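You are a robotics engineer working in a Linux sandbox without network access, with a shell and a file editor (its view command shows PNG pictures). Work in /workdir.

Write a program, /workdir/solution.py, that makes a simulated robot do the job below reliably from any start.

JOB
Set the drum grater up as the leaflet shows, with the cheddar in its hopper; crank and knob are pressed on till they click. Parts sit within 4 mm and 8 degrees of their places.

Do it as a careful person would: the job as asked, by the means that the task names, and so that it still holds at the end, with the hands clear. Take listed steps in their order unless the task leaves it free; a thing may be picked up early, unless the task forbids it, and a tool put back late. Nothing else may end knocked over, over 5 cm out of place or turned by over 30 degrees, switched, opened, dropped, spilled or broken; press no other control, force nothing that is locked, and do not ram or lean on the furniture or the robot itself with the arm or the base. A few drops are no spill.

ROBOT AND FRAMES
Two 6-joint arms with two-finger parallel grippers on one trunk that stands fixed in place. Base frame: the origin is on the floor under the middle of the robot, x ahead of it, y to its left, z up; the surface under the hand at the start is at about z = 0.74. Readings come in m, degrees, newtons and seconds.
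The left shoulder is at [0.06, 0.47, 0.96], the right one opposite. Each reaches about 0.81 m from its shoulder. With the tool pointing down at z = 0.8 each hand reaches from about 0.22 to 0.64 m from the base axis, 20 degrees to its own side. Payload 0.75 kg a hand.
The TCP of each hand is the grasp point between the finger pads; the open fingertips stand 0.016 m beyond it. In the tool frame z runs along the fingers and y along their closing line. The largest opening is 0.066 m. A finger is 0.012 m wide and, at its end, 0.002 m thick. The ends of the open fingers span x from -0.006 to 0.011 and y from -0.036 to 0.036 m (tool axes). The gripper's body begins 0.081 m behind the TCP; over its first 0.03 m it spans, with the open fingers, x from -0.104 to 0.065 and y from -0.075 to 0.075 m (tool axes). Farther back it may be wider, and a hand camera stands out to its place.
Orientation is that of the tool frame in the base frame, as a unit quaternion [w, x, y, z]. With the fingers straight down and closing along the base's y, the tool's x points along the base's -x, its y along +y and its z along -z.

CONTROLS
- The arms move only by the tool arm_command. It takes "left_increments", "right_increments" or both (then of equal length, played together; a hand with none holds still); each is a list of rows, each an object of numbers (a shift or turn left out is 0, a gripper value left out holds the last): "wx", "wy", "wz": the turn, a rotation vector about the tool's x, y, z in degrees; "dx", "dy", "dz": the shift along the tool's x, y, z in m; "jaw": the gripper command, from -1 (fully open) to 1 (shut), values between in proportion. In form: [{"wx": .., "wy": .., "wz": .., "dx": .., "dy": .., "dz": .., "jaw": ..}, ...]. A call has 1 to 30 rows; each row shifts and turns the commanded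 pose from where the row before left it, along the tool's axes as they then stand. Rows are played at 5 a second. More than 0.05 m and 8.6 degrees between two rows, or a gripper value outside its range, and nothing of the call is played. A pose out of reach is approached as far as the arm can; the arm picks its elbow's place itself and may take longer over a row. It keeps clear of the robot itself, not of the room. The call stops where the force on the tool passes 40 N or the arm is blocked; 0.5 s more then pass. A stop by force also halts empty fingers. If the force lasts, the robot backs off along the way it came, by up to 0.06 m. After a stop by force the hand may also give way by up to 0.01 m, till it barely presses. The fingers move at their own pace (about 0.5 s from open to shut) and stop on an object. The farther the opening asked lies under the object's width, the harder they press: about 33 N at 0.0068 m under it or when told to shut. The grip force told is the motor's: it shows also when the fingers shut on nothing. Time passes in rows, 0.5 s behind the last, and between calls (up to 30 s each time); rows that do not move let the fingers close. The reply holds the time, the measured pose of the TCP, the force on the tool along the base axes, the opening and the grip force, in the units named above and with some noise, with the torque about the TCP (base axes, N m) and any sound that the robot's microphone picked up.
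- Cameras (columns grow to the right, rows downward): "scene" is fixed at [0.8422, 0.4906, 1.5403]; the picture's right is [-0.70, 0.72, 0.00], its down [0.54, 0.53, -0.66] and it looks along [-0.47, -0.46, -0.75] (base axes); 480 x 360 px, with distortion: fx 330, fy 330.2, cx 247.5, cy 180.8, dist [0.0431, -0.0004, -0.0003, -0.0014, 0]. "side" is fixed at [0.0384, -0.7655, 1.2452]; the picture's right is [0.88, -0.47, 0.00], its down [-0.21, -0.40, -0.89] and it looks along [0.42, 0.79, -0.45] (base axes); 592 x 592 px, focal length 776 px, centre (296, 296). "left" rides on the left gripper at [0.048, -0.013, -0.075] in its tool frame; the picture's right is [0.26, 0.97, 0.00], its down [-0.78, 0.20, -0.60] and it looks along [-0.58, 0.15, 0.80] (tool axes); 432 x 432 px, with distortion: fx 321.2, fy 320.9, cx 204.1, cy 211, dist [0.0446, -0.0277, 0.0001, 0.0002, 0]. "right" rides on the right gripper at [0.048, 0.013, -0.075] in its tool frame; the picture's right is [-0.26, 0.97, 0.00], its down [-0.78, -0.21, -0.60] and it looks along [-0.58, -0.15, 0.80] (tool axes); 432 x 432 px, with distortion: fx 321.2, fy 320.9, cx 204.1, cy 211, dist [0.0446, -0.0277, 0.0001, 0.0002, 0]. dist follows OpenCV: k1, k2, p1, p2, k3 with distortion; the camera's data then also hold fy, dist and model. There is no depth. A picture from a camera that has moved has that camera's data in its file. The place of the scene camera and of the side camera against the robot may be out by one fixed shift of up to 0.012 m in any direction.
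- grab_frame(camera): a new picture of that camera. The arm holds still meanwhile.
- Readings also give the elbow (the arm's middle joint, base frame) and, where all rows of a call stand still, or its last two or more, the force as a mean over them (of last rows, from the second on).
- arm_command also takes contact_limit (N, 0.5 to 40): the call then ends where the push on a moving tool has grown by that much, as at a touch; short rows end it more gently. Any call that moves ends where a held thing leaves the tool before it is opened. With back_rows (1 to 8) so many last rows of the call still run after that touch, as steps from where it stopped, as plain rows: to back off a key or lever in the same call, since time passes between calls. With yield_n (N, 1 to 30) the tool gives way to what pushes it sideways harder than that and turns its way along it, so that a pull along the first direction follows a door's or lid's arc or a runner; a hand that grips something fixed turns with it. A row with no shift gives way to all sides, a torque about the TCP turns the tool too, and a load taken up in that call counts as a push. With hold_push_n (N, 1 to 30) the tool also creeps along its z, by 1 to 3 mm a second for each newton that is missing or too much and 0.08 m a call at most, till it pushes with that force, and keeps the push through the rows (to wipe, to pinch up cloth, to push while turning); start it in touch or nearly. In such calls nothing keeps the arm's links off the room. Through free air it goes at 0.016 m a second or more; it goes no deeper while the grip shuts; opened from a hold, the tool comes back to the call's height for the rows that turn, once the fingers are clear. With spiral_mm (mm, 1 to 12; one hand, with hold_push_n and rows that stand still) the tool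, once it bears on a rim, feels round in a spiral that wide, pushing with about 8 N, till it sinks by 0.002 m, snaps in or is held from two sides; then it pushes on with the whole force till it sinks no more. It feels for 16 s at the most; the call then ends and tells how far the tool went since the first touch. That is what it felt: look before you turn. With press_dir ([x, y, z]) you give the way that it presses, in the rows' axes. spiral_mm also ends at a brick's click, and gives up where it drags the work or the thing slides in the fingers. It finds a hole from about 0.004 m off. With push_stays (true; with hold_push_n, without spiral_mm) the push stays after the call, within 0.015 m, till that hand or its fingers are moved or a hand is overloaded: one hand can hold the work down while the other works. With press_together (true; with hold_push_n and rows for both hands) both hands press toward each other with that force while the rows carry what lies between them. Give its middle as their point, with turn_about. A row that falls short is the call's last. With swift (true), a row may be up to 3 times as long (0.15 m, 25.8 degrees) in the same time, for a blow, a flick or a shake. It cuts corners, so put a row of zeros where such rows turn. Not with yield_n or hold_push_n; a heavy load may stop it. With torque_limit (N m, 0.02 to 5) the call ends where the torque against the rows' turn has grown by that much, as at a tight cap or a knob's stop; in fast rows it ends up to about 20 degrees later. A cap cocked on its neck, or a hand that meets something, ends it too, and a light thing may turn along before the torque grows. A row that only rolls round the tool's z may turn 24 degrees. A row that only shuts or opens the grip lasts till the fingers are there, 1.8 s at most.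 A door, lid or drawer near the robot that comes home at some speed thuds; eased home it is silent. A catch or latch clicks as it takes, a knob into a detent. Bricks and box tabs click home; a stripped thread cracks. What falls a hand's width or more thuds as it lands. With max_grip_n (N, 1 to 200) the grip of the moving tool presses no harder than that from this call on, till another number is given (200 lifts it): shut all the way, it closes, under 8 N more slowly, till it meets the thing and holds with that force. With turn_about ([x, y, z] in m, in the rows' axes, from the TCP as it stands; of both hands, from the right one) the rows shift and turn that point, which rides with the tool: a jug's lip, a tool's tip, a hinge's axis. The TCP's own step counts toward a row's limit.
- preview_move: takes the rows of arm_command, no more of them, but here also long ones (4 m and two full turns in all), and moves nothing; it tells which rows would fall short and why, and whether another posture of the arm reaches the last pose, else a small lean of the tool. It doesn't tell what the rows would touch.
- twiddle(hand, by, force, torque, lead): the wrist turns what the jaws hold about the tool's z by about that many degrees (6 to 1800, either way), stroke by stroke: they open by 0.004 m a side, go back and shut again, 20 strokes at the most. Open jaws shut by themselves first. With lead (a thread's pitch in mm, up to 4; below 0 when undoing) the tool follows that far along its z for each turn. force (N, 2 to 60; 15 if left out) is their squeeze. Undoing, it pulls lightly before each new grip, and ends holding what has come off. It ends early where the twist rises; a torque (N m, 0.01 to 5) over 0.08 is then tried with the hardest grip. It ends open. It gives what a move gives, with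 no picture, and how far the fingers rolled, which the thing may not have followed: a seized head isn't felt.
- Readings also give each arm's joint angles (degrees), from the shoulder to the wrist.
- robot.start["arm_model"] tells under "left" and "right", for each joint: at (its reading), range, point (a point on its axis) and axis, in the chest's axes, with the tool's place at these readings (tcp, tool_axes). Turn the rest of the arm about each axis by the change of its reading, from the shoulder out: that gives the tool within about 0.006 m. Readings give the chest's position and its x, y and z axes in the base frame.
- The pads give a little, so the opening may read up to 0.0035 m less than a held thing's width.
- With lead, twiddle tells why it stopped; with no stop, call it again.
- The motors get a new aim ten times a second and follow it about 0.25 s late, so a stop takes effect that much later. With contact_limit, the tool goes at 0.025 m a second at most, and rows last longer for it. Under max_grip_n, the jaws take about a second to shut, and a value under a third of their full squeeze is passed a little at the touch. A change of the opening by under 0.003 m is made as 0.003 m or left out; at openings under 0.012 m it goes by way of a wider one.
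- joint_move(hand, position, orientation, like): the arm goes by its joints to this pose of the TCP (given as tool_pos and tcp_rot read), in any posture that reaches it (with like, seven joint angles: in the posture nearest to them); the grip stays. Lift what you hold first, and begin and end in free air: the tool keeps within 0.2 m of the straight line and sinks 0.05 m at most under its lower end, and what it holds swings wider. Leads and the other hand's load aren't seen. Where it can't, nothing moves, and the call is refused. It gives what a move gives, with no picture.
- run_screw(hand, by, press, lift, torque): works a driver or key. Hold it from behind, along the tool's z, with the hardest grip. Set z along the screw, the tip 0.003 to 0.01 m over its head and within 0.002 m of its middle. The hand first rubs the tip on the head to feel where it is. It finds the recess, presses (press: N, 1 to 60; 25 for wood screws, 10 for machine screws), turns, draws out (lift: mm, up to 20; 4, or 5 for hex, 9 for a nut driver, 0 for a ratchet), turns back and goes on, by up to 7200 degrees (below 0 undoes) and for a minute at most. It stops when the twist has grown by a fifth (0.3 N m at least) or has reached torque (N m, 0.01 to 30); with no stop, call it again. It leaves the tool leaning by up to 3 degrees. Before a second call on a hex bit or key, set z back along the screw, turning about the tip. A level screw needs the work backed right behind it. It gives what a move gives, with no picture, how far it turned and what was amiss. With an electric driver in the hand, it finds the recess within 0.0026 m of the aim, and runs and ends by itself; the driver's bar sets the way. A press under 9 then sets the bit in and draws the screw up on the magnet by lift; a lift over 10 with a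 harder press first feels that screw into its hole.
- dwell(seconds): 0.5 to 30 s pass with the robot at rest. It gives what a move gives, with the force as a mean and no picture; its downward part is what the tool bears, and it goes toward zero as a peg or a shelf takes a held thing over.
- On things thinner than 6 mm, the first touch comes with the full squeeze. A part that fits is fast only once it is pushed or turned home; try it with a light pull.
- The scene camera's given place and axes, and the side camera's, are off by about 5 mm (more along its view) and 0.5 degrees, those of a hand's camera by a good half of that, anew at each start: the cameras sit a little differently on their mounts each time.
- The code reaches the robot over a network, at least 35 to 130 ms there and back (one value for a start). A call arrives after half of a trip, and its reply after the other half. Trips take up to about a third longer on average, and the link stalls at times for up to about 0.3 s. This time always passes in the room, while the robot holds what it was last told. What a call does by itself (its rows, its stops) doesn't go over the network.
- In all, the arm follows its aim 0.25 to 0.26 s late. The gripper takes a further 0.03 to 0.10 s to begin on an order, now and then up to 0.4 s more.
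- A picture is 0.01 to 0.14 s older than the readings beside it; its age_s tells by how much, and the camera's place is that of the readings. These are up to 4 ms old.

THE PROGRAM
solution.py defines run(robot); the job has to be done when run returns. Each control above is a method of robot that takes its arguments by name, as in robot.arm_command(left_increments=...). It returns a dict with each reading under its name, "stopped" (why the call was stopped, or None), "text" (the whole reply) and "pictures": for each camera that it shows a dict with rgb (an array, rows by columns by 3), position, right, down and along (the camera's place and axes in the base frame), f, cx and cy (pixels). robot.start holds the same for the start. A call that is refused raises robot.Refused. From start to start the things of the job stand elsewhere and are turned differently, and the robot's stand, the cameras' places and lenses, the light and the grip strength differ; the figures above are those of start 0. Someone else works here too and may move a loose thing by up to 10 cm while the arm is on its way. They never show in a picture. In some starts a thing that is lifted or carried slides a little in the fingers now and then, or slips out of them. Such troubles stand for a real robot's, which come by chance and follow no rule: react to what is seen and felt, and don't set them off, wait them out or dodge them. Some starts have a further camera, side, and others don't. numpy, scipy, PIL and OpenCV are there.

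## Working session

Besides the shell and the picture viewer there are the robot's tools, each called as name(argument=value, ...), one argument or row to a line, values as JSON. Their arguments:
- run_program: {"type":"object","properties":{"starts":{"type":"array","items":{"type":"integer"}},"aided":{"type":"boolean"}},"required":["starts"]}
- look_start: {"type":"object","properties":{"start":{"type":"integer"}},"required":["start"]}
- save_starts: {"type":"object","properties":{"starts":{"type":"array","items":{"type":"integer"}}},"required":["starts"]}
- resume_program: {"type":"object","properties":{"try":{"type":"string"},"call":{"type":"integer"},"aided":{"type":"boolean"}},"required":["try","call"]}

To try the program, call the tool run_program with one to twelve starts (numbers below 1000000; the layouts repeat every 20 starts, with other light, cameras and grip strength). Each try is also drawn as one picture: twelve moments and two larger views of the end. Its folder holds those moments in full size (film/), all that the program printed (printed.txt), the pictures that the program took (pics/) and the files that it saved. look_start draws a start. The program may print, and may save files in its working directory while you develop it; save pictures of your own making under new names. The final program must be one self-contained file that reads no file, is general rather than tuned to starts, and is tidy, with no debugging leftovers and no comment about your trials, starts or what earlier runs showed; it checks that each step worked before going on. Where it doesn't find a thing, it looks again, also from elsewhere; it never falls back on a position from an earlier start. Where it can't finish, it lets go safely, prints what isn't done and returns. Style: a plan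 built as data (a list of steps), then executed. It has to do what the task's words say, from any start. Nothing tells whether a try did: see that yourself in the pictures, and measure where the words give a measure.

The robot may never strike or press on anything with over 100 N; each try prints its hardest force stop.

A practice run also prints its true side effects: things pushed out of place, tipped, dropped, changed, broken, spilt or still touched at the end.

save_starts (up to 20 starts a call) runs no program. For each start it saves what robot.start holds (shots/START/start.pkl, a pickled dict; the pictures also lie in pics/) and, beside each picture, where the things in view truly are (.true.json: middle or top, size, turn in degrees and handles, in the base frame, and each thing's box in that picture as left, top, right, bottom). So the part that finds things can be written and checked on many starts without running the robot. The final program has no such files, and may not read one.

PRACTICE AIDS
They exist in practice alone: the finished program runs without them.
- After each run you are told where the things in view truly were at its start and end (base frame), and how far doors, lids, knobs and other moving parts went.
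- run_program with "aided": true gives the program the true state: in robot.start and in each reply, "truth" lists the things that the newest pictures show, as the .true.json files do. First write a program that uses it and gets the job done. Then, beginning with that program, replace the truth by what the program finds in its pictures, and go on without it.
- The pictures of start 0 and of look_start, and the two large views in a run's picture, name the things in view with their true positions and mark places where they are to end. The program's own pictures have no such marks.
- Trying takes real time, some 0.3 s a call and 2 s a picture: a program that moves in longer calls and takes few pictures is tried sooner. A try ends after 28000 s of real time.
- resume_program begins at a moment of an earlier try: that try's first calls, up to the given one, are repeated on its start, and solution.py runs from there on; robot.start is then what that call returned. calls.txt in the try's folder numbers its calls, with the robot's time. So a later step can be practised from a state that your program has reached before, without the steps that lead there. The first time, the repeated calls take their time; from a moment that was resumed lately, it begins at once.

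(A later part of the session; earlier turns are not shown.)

View /workdir/v/a.png

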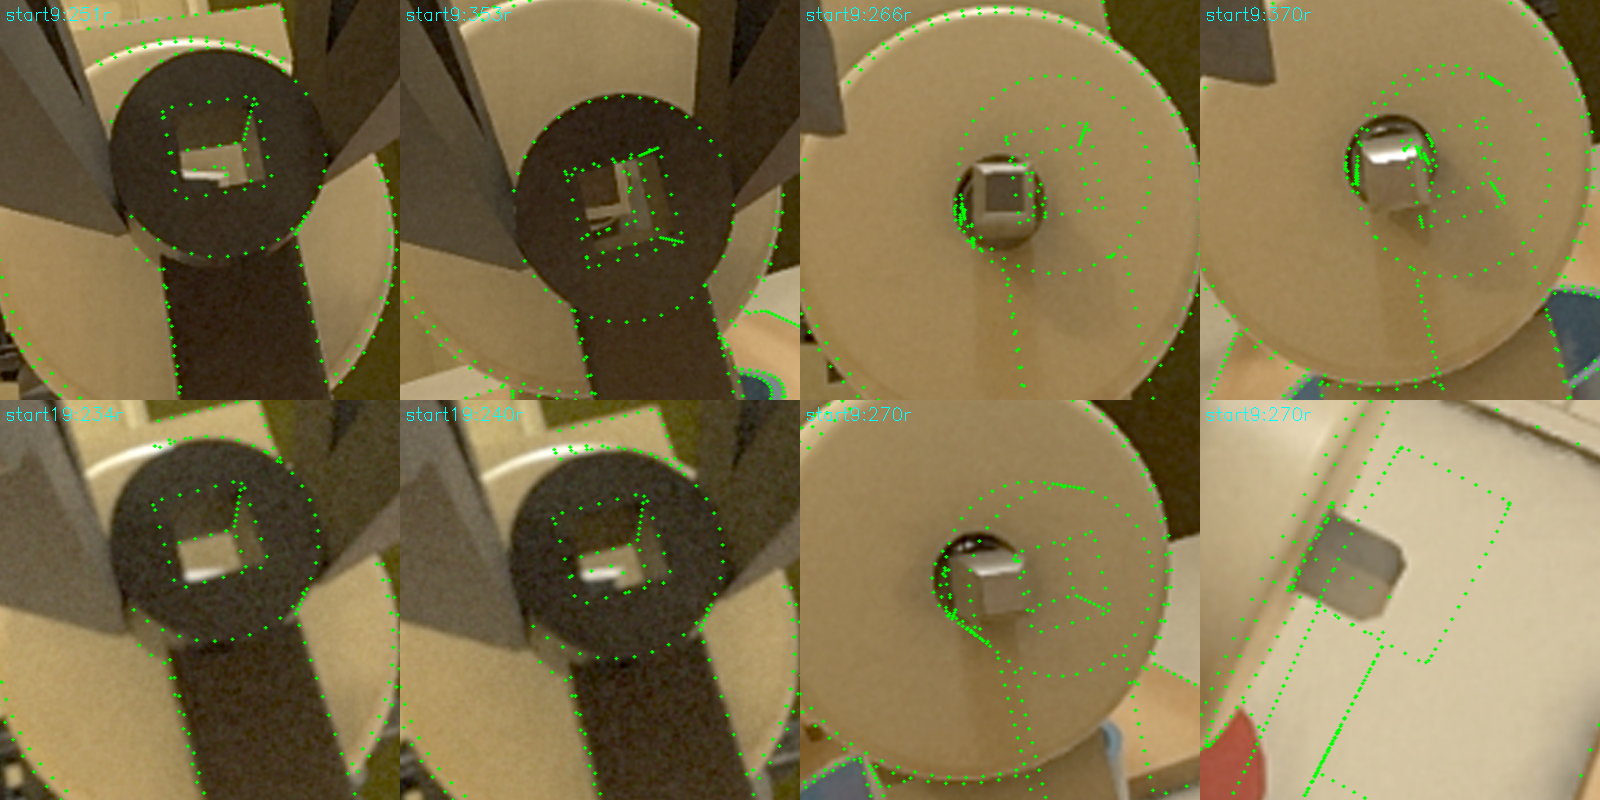

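```bash
cd /workdir && wc -l src/* && cat src/m_fit.py
```

```text
    27 src/_head.py
   298 src/a_geom.py
    75 src/b_models.py
    65 src/c_kin.py
   142 src/d_belief.py
   252 src/e_vision.py
   279 src/f_find.py
   205 src/g_rig.py
   179 src/h_plan.py
   183 src/i_grasp.py
   212 src/j_see.py
   132 src/k_hand.py
    79 src/l_base.py
   294 src/m_fit.py
    72 src/y_dev.py
   105 src/z_main.py
  2599 total
# ---------------------------------------------------------------- fitting the parts

def take(rig, name):
    """Gets a part into a hand so that it can go onto its seat, turning it on the table if need be; gives its place."""
    belief, seat = rig.belief, SEATS[name]
    for _ in range(5):
        goal = seat_pose(belief, name) @ shift(*seat.out * seat.left)
        if not belief.carrier(name):
            pick(rig, name, plan_move(belief, name, [goal]))
        move = plan_move(belief, name, [goal], rig.grasps[belief.carrier(name)])
        if move.final:
            dev_save(rig, name)  #DEV
            return seat.pose @ inv(goal) @ move.end
        set_down(rig, name, move.end)
        locate(rig, name)
    raise Trouble(f'the {name} does not come to lie right')


def watch(rig, name, sides):
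    """Looks at a held part and at the grater; both have to be about where they were."""
    belief, seat = rig.belief, SEATS[name]
    held = belief.value[name]
    shaken(belief, seat.on)
    seen = check_hold(rig, name, sides)
    rig.doubtful |= rig.misfits & {seat.on}
    if rig.doubtful & set(belief.lineage(seat.on)):
        raise Trouble('the grater is no longer as it was')
    if not seen:
        rig.doubtful.add(name)
    if not seen or np.any(np.array(offset(name, held, belief.value[name])) > (6 * MM, 10)):
        raise Trouble(f'the {name} has shifted in the fingers')


def given_way(rig, name, sides):
    """How far the cameras see a part of the loosely stacked grater pushed from where it stood."""
    trial, views = rig.belief.copy(), [rig.look(side) for side in sides]
    trial.loosen('post', spread(1, 4), trial.pose('post'))
    shaken(trial, name, 1)
    refine(trial, views, trial.lineage(name), (12, 8, 5, 3, 1.5))
    dev_views(trial, views, 'given')  #DEV
    say('   given way', delta(trial.pose(name), rig.belief.pose(name)) / spread(1, 1))  #DEV
    return middle(name, trial.pose(name)) - middle(name, rig.belief.pose(name))


class Fitting:
    """A part on its way into its seat. It begins held just before the seat, watched by both cameras."""

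    def __init__(self, rig, name):
        self.rig, self.name, self.seat, self.place = rig, name, SEATS[name], take(rig, name)
        belief, self.side = rig.belief, rig.belief.carrier(name)
        travel(rig, self.side, belief.joints_for(self.side, tool_for(belief, name, self.at(self.seat.depth + HOVER))))
        points = apply(self.at(self.seat.depth + HOVER / 3), self.seat.nose + np.c_[circle(0.02, 6), np.zeros(6)])
        eye = belief.pose((self.side, 'mount'))[:3, 3]
        tools = [tool_for(belief, name, self.at(self.seat.left)) @ shift(0, 0, -back) for back in (0, BACK_OFF)]
        ahead = [q for q in belief.joints_for(self.side, np.array(tools)) if allowed(q)]
        helped = aim(rig, [OTHER[self.side]], points, 0.16, [eye], rise=30, without=[name], ahead=ahead)
        self.sides = list(SIDES) if helped else [self.side]
        watch(rig, name, self.sides)

    def at(self, left):
        """The part's pose with some of its way in still left."""
        return self.rig.belief.pose(self.seat.on) @ self.place @ shift(*self.seat.out * left)

    def slide_to(self, left):
        self.rig.slide(self.side, tool_for(self.rig.belief, self.name, self.at(left)), 0.04)

    def short_of(self, left, leeway):
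        """How far the part has stayed short of a point on its way, not counting what the grater has given."""
        goal, nose = self.at(left), self.seat.nose
        out, off = goal[:3, :3] @ self.seat.out, apply(self.rig.belief.pose(self.name), nose) - apply(goal, nose)
        say('   short', self.name, left, off @ goal[:3, :3] / MM, self.rig.arms[self.side].force)  #DEV
        if np.linalg.norm(np.cross(off, out)) > leeway:
            return np.inf
        given = -given_way(self.rig, self.seat.on, self.sides) @ out if self.name in ('drum', 'knob') else 0
        return off @ out + max(given - 1.5 * MM, 0)

    def dip(self, left, nose, aside):
        """Aims a point of the part at a narrow place and dips it in; tells whether it went in."""
        rig, belief, arm = self.rig, self.rig.belief, self.rig.arms[self.side]
        mouth, depth = self.at(left - 0.5 * MM) @ shift(*aside), min(left, 7 * MM)
        out, point = mouth[:3, :3] @ self.seat.out, apply(mouth, nose)
        J = jacobian(self.side, arm.q + belief.value[self.side, 'joints'], point)
        step = stroke(J, out)
        start = moved(mouth, J[:3] @ step * 4.5 * MM)
        where = frame(apply(start, nose), J[:3] @ step, start[:3, 1])
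        rig.steer(self.side, tool_for(belief, self.name, start), where, spread((0.7, 0.7, 2), 1.5), 6)
        ahead = (apply(belief.pose(self.name), nose) - point) @ out + depth + MM
        say('   stroke', np.degrees(step * ahead), J[:3] @ step)  #DEV
        rig.send({self.side: arm.orders(paced(self.side, [arm.q, arm.q - step * ahead], 0.03))})
        return self.short_of(left, 4.5 * MM) < -min(left - 2.2 * MM, 3.5 * MM)

    def lead_on(self):
        """Leads the part on as far as the hand is to take it; tells whether it got there."""
        for beyond in (2 * MM, 5 * MM, 8 * MM):
            goal = self.at(self.seat.left)
            advance(self.rig, self.name, goal, goal[:3, :3] @ self.seat.out, beyond)
            short = self.short_of(self.seat.left, (9 if self.name in ('crank', 'knob') else 5) * MM)
            if not 1.5 * MM < short < 0.012 - beyond:
                break
        return short < 1.5 * MM or self.name in self.rig.clicked

    def insert(self):
        """Tries the part at each narrow place till it passes, and lets go of it in its seat; else draws it out again."""
        gates, misses = [(self.seat.depth, self.seat.nose)] + [SHAFT_HOLE] * (self.name == 'drum'), 0
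        try:
            while gates:
                if misses == 7:
                    self.rig.doubtful |= {self.name, self.seat.on}
                    raise Trouble(f'the {self.name} does not go in')
                self.slide_to(gates[0][0] + 4.5 * MM)
                watch(self.rig, self.name, self.sides)
                if self.dip(*gates[0], rot(2, 137 * misses) @ X * MM * (misses > 1)) and (gates[1:] or self.lead_on()):
                    gates.pop(0)
                else:
                    misses += 1
                    say('MISS', self.name, len(gates))  #DEV
        finally:
            if gates and self.rig.belief.carrier(self.name) and self.name not in self.rig.clicked:
                self.slide_to(self.seat.depth + HOVER / 2)
        release(self.rig, self.name, self.seat.on)


def rest_pose(belief, name):
    return moved(seat_pose(belief, name), -Z * DRUM_SAG * (name == 'drum'))


def lies_home(belief, name):
    distance, angle = offset(name, belief.pose(name), rest_pose(belief, name))
    say('FIT', name, round(distance / MM, 1), round(angle, 1))  #DEV
    return distance < 3.8 * MM and angle < 7.5


def confirm(rig, name, sides=()):
    """Sees that a part lies in its seat, looking closer if need be; one that does not is taken as loose again."""
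    belief, seat = rig.belief, SEATS[name]
    shaken(belief, seat.on)
    at_a_glance = sides and not observe(rig, sides, [name]) and lies_home(belief, name)
    if not (at_a_glance or examine(rig, name) and lies_home(belief, name)):
        if name not in belief.parent.values() and name not in rig.clicked:
            belief.hang(name, None)
        raise Trouble(f'the {name} is not seen in its seat')
    belief.relabel(name, min(twins(name, 1), key=lambda twin: apart(belief.value[name] @ twin, seat.pose)[1]))
    home = rest_pose(belief, name)
    belief.tie(name, home, home @ shift(*SHAPES[name].middle), seat.play, seat.on)


def turn_to(rig, name):
    """Frees the hands of other things, and makes sure of where a part is."""
    for other in set(map(rig.belief.load, SIDES)) - {name, None}:
        put_aside(rig, other)
    if not rig.belief.carrier(name):
        locate(rig, name)


def fit(rig, name):
    """Fits a part that its own weight keeps in its seat, unless it has slipped in by itself."""
    belief = rig.belief
    turn_to(rig, name)
    sides = []
    if belief.carrier(name) or not lies_home(belief, name):
        fitting = Fitting(rig, name)
        fitting.insert()
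        sides = fitting.sides
    belief.add(name, SEATS[name].pose, spread(1.5, 2.5), SEATS[name].on)
    rig.doubtful.add(name)
    confirm(rig, name, sides)


# ---------------------------------------------------------------- the push fits

def butt(rig, side, name, at, way, gap, without=()):
    """Sets the ends of the parted fingers before a face of a thing, so that they can push on it without a grip."""
    options = []
    for sign, angle in product((1, -1), range(-40, 41, 10)):
        corner = TIP + np.array([-4.5 * np.sign(angle), 0, 3]) * MM
        tool = frame(np.array(at) * MM, way, sign * Y) @ pose(rot(1, angle)) @ shift(*-corner)
        options.append(Grasp(tool, gap * MM - opening(0), (angle / 50) ** 2, True))
    reach(rig, side, name, handiest(rig.belief, name, options, [side], without)[1])


def back_drum(rig):
    """The left fingers keep the drum from being pushed out of the barrel."""
    butt(rig, 'left', 'barrel', (-50.5, 0, 49), X, 49, ['drum'])


def slide_on(rig, name):
    """Slides the crank or the knob on as far as it goes freely, and sees that it stays."""
    turn_to(rig, name)
    rig.pressing, fitting = name, Fitting(rig, name)
    if name == 'crank':
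        fitting.slide_to(fitting.seat.depth + 6 * MM)
        watch(rig, name, fitting.sides)
        back_drum(rig)
    fitting.insert()
    if name == 'crank':
        draw_back(rig, 'left')
    shaken(rig.belief, fitting.seat.on, 1)
    if observe(rig, fitting.sides, [name], spread(2, 5)) and not examine(rig, name):
        rig.belief.hang(name, None)
        raise Trouble(f'the {name} has not stayed on')
    say('SLID', name, delta(rig.belief.value[name], fitting.place) / spread(1, 1))  #DEV


def press_together(rig, name):
    """Pushes the hands toward each other, ever harder, till a part clicks; each hand keeps its place meanwhile."""
    belief = rig.belief
    out = seat_pose(belief, name)[:3, :3] @ SEATS[name].out
    places = {side: belief.pose(side) @ shift(*TIP) for side in SIDES}
    for _ in range(13):
        tips, orders = {side: belief.pose(side) @ shift(*TIP) for side in SIDES}, {}
        misses = {side: delta(places[side], tips[side]) for side in SIDES}
        closed = out @ (misses['right'] - misses['left'])[:3]
        say('   press', _, *(m[:3] / MM for m in misses.values()), round(closed / MM, 1), *(a.force for a in rig.arms.values()))  #DEV
        if name in rig.clicked or closed > 0.014:
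            break
        misses['right'][:3] -= out * closed
        for side, arm in rig.arms.items():
            J = jacobian(side, arm.q, tips[side][:3, 3])
            step = 0.7 * np.linalg.solve(J, misses[side]) - J[:3].T @ out * 3 * SIDES[side] / STIFFNESS
            orders[side] = [arm.told + step / 2, arm.told + step]
        rig.send(orders)
    rig.relax(*SIDES)


def note_click(rig, name):
    if name not in rig.clicked:
        rig.doubtful.add(name)
        raise Trouble(f'the {name} has not clicked')
    rig.belief.add(name, SEATS[name].pose, SEATS[name].play, SEATS[name].on)
    shaken(rig.belief, 'drum', 1.5)
    observe(rig, SIDES)


def press_crank(rig, name):
    """The right fingers press on the crank's hub while the left ones back the drum."""
    rig.pressing = name
    back_drum(rig)
    butt(rig, 'right', name, (-31, 0, 17), -Z, 14)
    press_together(rig, name)
    for side in SIDES:
        draw_back(rig, side)
    note_click(rig, name)


def press_knob(rig, name):
    """The fingers close over knob and crank together, which loads nothing else."""
    belief, rig.pressing = rig.belief, name
    width = max(belief.value[name][2, 3], 0.012) + 0.033
    options = [Grasp(tool, width - closer * MM, lower / 4 + closer / 8, True)
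               for lower, closer in product((0, 2, 4), (3, 6, 9))
               for tool in tools_round(Pinch((31 + lower, 0, width / 2 / MM), Z, width / MM), step=4)]
    side, grasp = handiest(belief, 'crank', options, ['right'], [name, 'left'])
    reach(rig, side, 'crank', grasp)
    rig.grip(side, 0)
    say('VISE', rig.clicked, rig.arms[side].gap, width, grasp.width, DEV['grip'][side])  #DEV
    back_off(rig, side, grasp.width)
    note_click(rig, name)


def swing(belief):
    """How far to one side of the barrel the knob hangs."""
    return apply(inv(belief.pose('barrel')), middle('knob', belief.pose('knob')))[1]


def true_crank(rig, name):
    """The fingers close round the place where the knob should hang, and so lead it there."""
    belief = rig.belief
    confirm(rig, 'knob')
    for _ in range(3):
        aside = swing(belief)
        say('SWING', aside / MM, dev_roll(belief))  #DEV
        if abs(aside) < 1.8 * MM:
            break
        to_knob = inv(belief.pose('knob')) @ belief.pose('barrel')
        pinch = Pinch((78, -1.5 * np.sign(aside), -13), Y, 27 + 2 * abs(aside) / MM)
        options = [Grasp(to_knob @ tool, pinch.width * MM, 0, True) for tool in tools_round(pinch)]
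        side, grasp = handiest(belief, 'knob', options, ['right'], ['left'])
        reach(rig, side, 'knob', grasp)
        rig.grip(side, 0.024, 10)
        back_off(rig, side, 0.03)
        belief.loosen('drum', spread(0.3, (0.3, 0.3, 6)))
        confirm(rig, 'knob')
    rig.checked.add(name)


def look_over(rig, subject):
    """Sees that what was fitted first has stayed in place."""
    for name in ('bowl', 'barrel', 'knob'):
        confirm(rig, name)
    for name in sorted(rig.doubtful & set(SEATS)):
        confirm(rig, name)
    rig.checked.add(subject)
```

```bash
cd /workdir && cat src/j_see.py && cat src/b_models.py
```

```text
# ---------------------------------------------------------------- looking about

# Postures from which each hand's camera covers its half of the table.
SURVEY = {
    'right': [(60, 7, 79, 0, 84, 40), (28, 18, 61, 12, 100, -47), (21, 38, 39, 1, 113, -120), (-5, 15, 69, 7, 106, -90),
              (30, -24, 107, 5, 89, 25)],
    'left': [(54, -5, 92, 2, 81, 35), (20, 12, 70, 13, 98, -55), (14, 32, 49, 1, 109, -127), (-14, 17, 67, 7, 107, -98),
             (14, -28, 110, 8, 91, 10)],
}
IN_PLANE = spread((1, 1, 0), (0, 0, 1))


def fair(name, match):
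    """Whether the edges of a thing match a picture as they do where it truly is."""
    return match > (0.33 if name == 'hopper' else 0.48)


def survey(rig, subject):
    """Looks the table over with both hands, calibrates the arms and finds everything on it."""
    belief, views = rig.belief, []
    rig.follow('left', [HOME])
    for side, postures in SURVEY.items():
        for q in np.radians(postures):
            rig.follow(side, [q])
            views.append(rig.look(side))
        rig.follow(side, [HOME])
        rig.arms[side].gain = np.median([view.gain for view in views if view.side == side], 0)
    refine(belief, views, SIDES, (12, 6, 3, 1.5), learn=False)
    find_slabs(belief, views)
    refine(belief, views, [*SLABS, *SIDES], (2, 1), learn=False)
    find_leaflet(belief, views)
    find_table(belief, views)
    for name in RESTS:
        if find_part(belief, views, name) < 0.42:
            belief.drop(name)
            rig.doubtful.add(name)
    refine(belief, views, [*SLABS, *SIDES, *RESTS])
    for name in set(RESTS) - rig.doubtful:
        belief.loosen(name, spread(1, 2))
    rig.checked.add(subject)
    if 'drum' in belief:
        belief.cradle = middle('drum', belief.pose('drum'))[:2]
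    DEV['W'] = align(belief, DEV['truth']) if DEV['truth'] else np.eye(4)  #DEV
    say('survey', rig.doubtful, dev_err(belief, RESTS))  #DEV


def take_bearings(rig, views, without=()):
    """Fixes the cameras against the things that still are where they were; notes those that are gone."""
    belief = rig.belief
    names = [name for name in (*belief.things, *SIDES) if name not in ('leaflet', *without, *rig.doubtful)]
    trial = belief.copy()
    PRIOR[0] = belief.copy()  #DEV
    fits = refine(trial, views, names, (5, 2.5, 1.5, 1))
    misfits = [name for name, (match, size) in fits.items() if size and not fair(name, match) and name not in SIDES]
    say('  bearings', ' '.join(f'{n}:{m:.2f}/{s:.0f}' for n, (m, s) in fits.items() if s))  #DEV
    if misfits:
        refine(belief, views, set(names) - set(misfits), (5, 2.5, 1.5, 1))
    else:
        belief.adopt(trial)
    rig.misfits = {name for name in misfits if fits[name][1] > 12}
    rig.doubtful |= {name for name in rig.misfits if not fair(name, 1.6 * fits[name][0])}


def track(rig, views, name, sigma, flips=()):
    """Follows a thing that may have moved by sigma, or may lie turned by one of the flips; tells whether it is seen."""
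    belief = rig.belief
    T, centre = belief.pose(name), belief.pose(name) @ shift(*SHAPES[name].middle)
    trial = belief.copy()
    match, size = refine(trial, views, [name], (4, 2, 1))[name]
    if size < 4:
        return False
    search = Search(belief, views, name)
    found = search.near(T, belief.doubt(name, views[-1].camera, centre) + np.diag(sigma ** 2))[1]
    poses = [found] + [U @ about(SHAPES[name].middle, R) for U in (found, trial.pose(name)) for R in flips]
    rival = belief.copy()
    rival_match = choose(rival, views, name, poses, np.minimum(sigma, spread(3, 4)), belief.parent[name])
    scores = search.rate(np.array([trial.pose(name), rival.pose(name)]), 1)
    say(f'  track {name} {match:.2f}/{size:.0f} rival {rival_match:.2f}', scores, delta(trial.pose(name), T) / spread(1, 1), np.array(offset(name, trial.pose(name), rival.pose(name))) * (1000, 1))  #DEV
    distance, angle = offset(name, trial.pose(name), rival.pose(name))
    if rival_match - match + (scores[1] - scores[0]) * (distance > 5 * MM or angle > 10) > 0.08:
        trial, (match, size) = rival, refine(rival, views, [name], (1.5, 1))[name]
    if fair(name, match):
        belief.adopt(trial)
        rig.doubtful.discard(name)
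    return fair(name, match)


def seated(belief, name):
    return name in SEATS and belief.parent.get(name) == SEATS[name].on


def shaken(belief, name, share=0.6):
    """A part of the grater and all below it may have shifted in their seats; what was tipped falls back."""
    for part in belief.lineage(name):
        if part in ('post', 'barrel') and seated(belief, part):
            seat = SEATS[part]
            off = delta(inv(seat.pose) @ belief.value[part], np.eye(4))
            belief.value[part] = seat.pose @ nudged(np.eye(4), np.clip(off, -2.5 * seat.play, 2.5 * seat.play))
        if part == 'base' or seated(belief, part):
            belief.loosen(part, share * (SEATS[part].play if part in SEATS else IN_PLANE))


def observe(rig, sides, names=(), sigma=spread(2, 3)):
    """Looks with some hands at some things; returns those that are not seen near where they are believed to be."""
    views = [rig.look(side) for side in sides]
    riders = [name for name in rig.belief.things if set(rig.belief.lineage(name)) & set(names)]
    take_bearings(rig, views, riders)
    lost = [name for name in names if not track(rig, views, name, sigma)]
    dev_views(rig.belief, views, 'obs_' + '_'.join(names))  #DEV
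    say(' observe', DEV['calls'], list(sides), 'lost', lost, dev_err(rig.belief, [SEATS[n].on for n in names if n in SEATS] + list(names)))  #DEV
    return lost


def look_at(rig, points, distance, views=(), without=(), **wishes):
    """Looks at some points with an empty hand, from another side than earlier views."""
    eyes = [rig.belief.pose(view.camera, view.stances)[:3, 3] for view in views]
    sides = [side for side in SIDES if not rig.belief.load(side)]
    side = aim(rig, sides, points, distance, eyes, without=(*without, *(sides if len(sides) == 2 else ())), **wishes)
    if not side:
        raise Trouble('there is no place to look from')
    return rig.look(side)


def sight_shaft(rig):
    """The drum's turn about its axis shows only at the square end of its shaft."""
    belief, T = rig.belief, rig.belief.pose('drum')
    views = [look_at(rig, apply(T, SHAPES['shaft'].corners[4:] + MM * Z), 0.11, rise=20, prefer=[T[:3, 2]])]
    take_bearings(rig, views)
    T, trial = belief.pose('drum'), belief.copy()
    trial.drop('drum')
    choose(trial, views, 'shaft', [T @ pose(rot(2, angle)) for angle in range(-40, 50, 10)], spread(0.5, (0.3, 0.3, 6)))
    belief.relabel('drum', pose(hinge(2, delta(inv(T) @ trial.pose('shaft'), np.eye(4))[5])))
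    dev_views(belief, views, 'shaft')  #DEV
    say(' shaft', DEV['calls'], dev_roll(belief))  #DEV


def examine(rig, name):
    """Looks closely from two sides at the place where a part is believed to be; tells whether it is there."""
    belief, views = rig.belief, []
    T = belief.pose(name)
    for rise in (35, 50):
        views.append(look_at(rig, apply(T, SHAPES[name].skin[:12]), 0.12 + SHAPES[name].radius, views, [name],
                             rise=rise, prefer=[T[:3, 2], -T[:3, 2]] if name == 'knob' and not views else None))
    take_bearings(rig, views, [name])
    flips = {'bowl': [], 'cheddar': [], 'barrel': [rot(2, 180)],
             'hopper': [UPTURNED] + [rot(axis, angle) for axis in (0, 1) for angle in (90, -90)]}.get(name, [UPTURNED])
    seen = track(rig, views, name, spread(3, 6), flips)
    if not seated(belief, name):
        # A poor match may be that of a part which has fallen over, so its other ways of resting are tried too.
        score = Search(belief, views, name).rate(belief.pose(name)[None], 1)[0] if seen else 0.25
        rival, near = belief.copy(), np.linalg.norm(TABLE_AREA - middle(name, T)[:2], axis=1) < 0.05
        if score < 0.52 and (found := find_part(rival, views, name, TABLE_AREA[near])) > score + 0.1:
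            say('  RIVAL', name, score, found, offset(name, rival.pose(name), belief.pose(name)))  #DEV
            belief.adopt(rival)
            seen = track(rig, views, name, spread(3, 6), flips)
    if seen:
        ground(belief, name)
    dev_views(belief, views, 'examine_' + name)  #DEV
    say(' examine', DEV['calls'], name, seen, dev_err(belief, [name]))  #DEV
    if seen and name == 'drum' and not seated(belief, name):
        sight_shaft(rig)
    return seen


def locate(rig, name):
    """Makes sure of a loose part's pose; one that is not where it was is looked for nearby, then all over the table."""
    belief = rig.belief
    last = middle(name, belief.pose(name)) if name in belief else None
    if name not in rig.doubtful and examine(rig, name):
        return
    home = seat_pose(belief, name) if last is not None and SEATS[name].on in belief else None
    if home is not None and np.linalg.norm((middle(name, home) - last)[:2]) < 0.06:
        belief.add(name, home, spread(3, 4))
        if examine(rig, name):
            return
    for nearby in (True, False, False)[last is None:]:
        belief.drop(name)
        rig.doubtful.add(name)
        views, area = [], TABLE_AREA
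        if nearby:
            area = area[np.linalg.norm(area - last[:2], axis=1) < 0.16]
            for rise in (80, 55, 55):
                views.append(look_at(rig, np.array([[*last[:2], 0.78]]), 0.3, views, rise=rise))
        else:
            for side, postures in SURVEY.items():
                for q in np.radians(postures):
                    if Room(belief, side, [OTHER[side]]).margin_at(q, OPEN) > 0.02:
                        travel(rig, side, q, OPEN)
                        views.append(rig.look(side))
        take_bearings(rig, views)
        for _ in range(2 if nearby else 4):
            if find_part(belief, views, name, area) > 0.15:
                area = area[np.linalg.norm(area - middle(name, belief.pose(name))[:2], axis=1) > 0.04]
                if examine(rig, name):
                    return
    belief.drop(name)
    raise Trouble(f'the {name} is nowhere in sight')


def find_slab(rig, name):
    """Looks down on the base or a board, which may have been moved."""
    belief, views = rig.belief, []
    for distance, rise, size in ((0.24, 65, 6), (0.33, 80, 50), (0.33, 55, 70)):
        views.append(look_at(rig, apply(belief.pose(name), SHAPES[name].skin[:12]), distance, views, [name], rise=rise))
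        take_bearings(rig, views[-1:], [other for other in belief.things if name in belief.lineage(other)])
        if track(rig, views, name, spread((size, size, 0.1), (0.02, 0.02, min(size, 20)))):
            dev_views(belief, views, name)  #DEV
            say(' slab', dev_err(belief, [name]))  #DEV
            return
    raise Trouble(f'the {name} is not in sight')


# ---------------------------------------------------------------- the things

TABLE_TOP, BOARD_TOP = 0.74, 0.752
BORE = dict(at=(0, 50), axis=0)
BOARD = Shape(plate(WOOD, 270.3, 230.3, 12, 2, 11.2), spacing=8)
SHAPES = {
    'left board': BOARD,
    'right board': BOARD,
    'leaflet': Shape(wedge(PAPER, (-96, -94, -211, 211, 4), (54, 56, -211, 211, 266)), spacing=12),
    'base': Shape(plate(RED, 179.5, 111.5, 25, 3, 11),
                  disc(RED, 69, 11, 15.5, (-38, 0)), disc(None, 63.5, 11, 15.5, (-38, 0)),
                  block(RED, 41, 41, 11, 34.2, (40, 0)), block(None, 29.4, 29.4, 11, 34.2, (40, 0)), spacing=3.5),
    'bowl': Shape(disc(BLUE, 59, 0, 3.6), disc(BLUE, 59, 3.6, 8.7, grow=16, soft=True),
                  disc(BLUE, 75, 8.7, 17.4, grow=10, soft=True), disc(BLUE, 85, 17.4, 46, grow=7),
                  disc(None, 58, 6, 17.4, grow=20, soft=True), disc(None, 78, 17.4, 46, grow=7.5),
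                  disc(None, 82, 36, 60), spacing=3.5, lathed=True),
    'post': Shape(block(CREAM, 26, 26, 0, 22), block(CREAM, 32, 32, 22, 62), block(CREAM, 22, 22, 62, 76.5),
                  block(CREAM, 22, 22, 76.5, 78, grow=-3)),
    'barrel': Shape(disc(CREAM, 60, -35, -24, **BORE), disc(CREAM, 60, -24, 24, **BORE),
                    disc(CREAM, 60, 24, 41.7, **BORE), disc(CREAM, 60, 41.7, 43, grow=-2.6, **BORE),
                    block(CREAM, 48, 48, 68, 92), block(CREAM, 38, 38, 0, 17), block(CREAM, 31, 24, 17, 26),
                    disc(None, 54.5, -35, 37, **BORE), disc(None, 13, 37, 43, **BORE),
                    block(None, 43.5, 43.5, 82, 92), block(None, 37, 37, 50, 82), block(None, 25, 25, 0, 16.5)),
    'drum': Shape(disc(BLACK, 58, 0, 14), disc(STEEL, 50, 14, 77), disc(BLACK, 50, 77, 79),
                  disc(BLACK, 50, 79, 82, grow=-6), disc(STEEL, 10.5, 82, 94), block(STEEL, 8, 8, 94, 107),
                  disc(None, 44, 0, 75), disc(None, 43, -20, 70), lathed=True),
    'shaft': Shape(block(STEEL, 8, 8, 94, 105), block(STEEL, 8, 8, 105, 107, grow=-2), spacing=1),
    'crank': Shape(disc(BLACK, 24, 0, 16, (-31, 0)), disc(BLACK, 24, 0, 10, (31, 0)), block(BLACK, 62, 15, 0, 9.9),
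                   disc(STEEL, 8, 10, 29.5, (31, 0)), block(None, 10.5, 10.5, 0, 16, (-31, 0)), spacing=2),
    'knob': Shape(disc(RED, 24, 0, 30), disc(RED, 24, 30, 33, grow=-6), disc(None, 10.7, 0, 21),
                  spacing=1.5, lathed=True),
    'hopper': Shape(block(GLASS, 41.5, 41.5, 0, 10), block(GLASS, 46, 46, 10, 52),
                    block(None, 36, 36, 0, 52), block(None, 35, 35, -20, 72)),
    'cheddar': Shape(block(ORANGE, 31.6, 31.6, 0.2, 41.8)),
    'pusher': Shape(block(CREAM, 34, 34, 0, 40), block(CREAM, 44, 44, 40, 44), disc(RED, 22, 44, 58),
                    disc(RED, 22, 58, 60, grow=-4)),
}
BOARDS = ('left board', 'right board')
ROUND = ('bowl', 'knob')
SQUARE = ('post', 'drum', 'hopper', 'cheddar', 'pusher')

# The ways in which a loose thing rests on a level surface, the usual one first.
UPRIGHT, LYING, UPTURNED = np.eye(3), rot(0, 90), rot(0, 180)
RESTS = {
    'bowl': [UPRIGHT],
    'cheddar': [UPRIGHT, LYING],
    'drum': [LYING, UPRIGHT],
    'crank': [LYING, UPRIGHT, rot(0, -90)],
    'barrel': [UPRIGHT, rot(1, 90), rot(1, -90), UPTURNED, LYING, rot(0, -90)],
    'pusher': [UPRIGHT, rot(0, 83)],
    'knob': [LYING, UPRIGHT, UPTURNED],
    'post': [UPRIGHT, LYING, UPTURNED],
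    'hopper': [UPRIGHT, LYING, UPTURNED],
}


def twins(name, step=30):
    """The turns that leave a part looking and fitting the same."""
    angles = range(0, 360, step if name in ROUND else 90 if name in SQUARE else 360)
    turns = [pose(rot(2, a)) for a in angles]
    if name == 'cheddar':
        turns += [T @ about(SHAPES[name].middle, UPTURNED) for T in turns]
    return turns


def offset(name, A, B):
    """How far, and by what angle, two poses of a part differ, its symmetries apart."""
    centre = shift(*SHAPES[name].middle)
    return min((apart(A @ twin @ centre, B @ centre) for twin in twins(name, 1)), key=lambda pair: pair[1])


def middle(name, T):
    return apply(T, SHAPES[name].middle)
```

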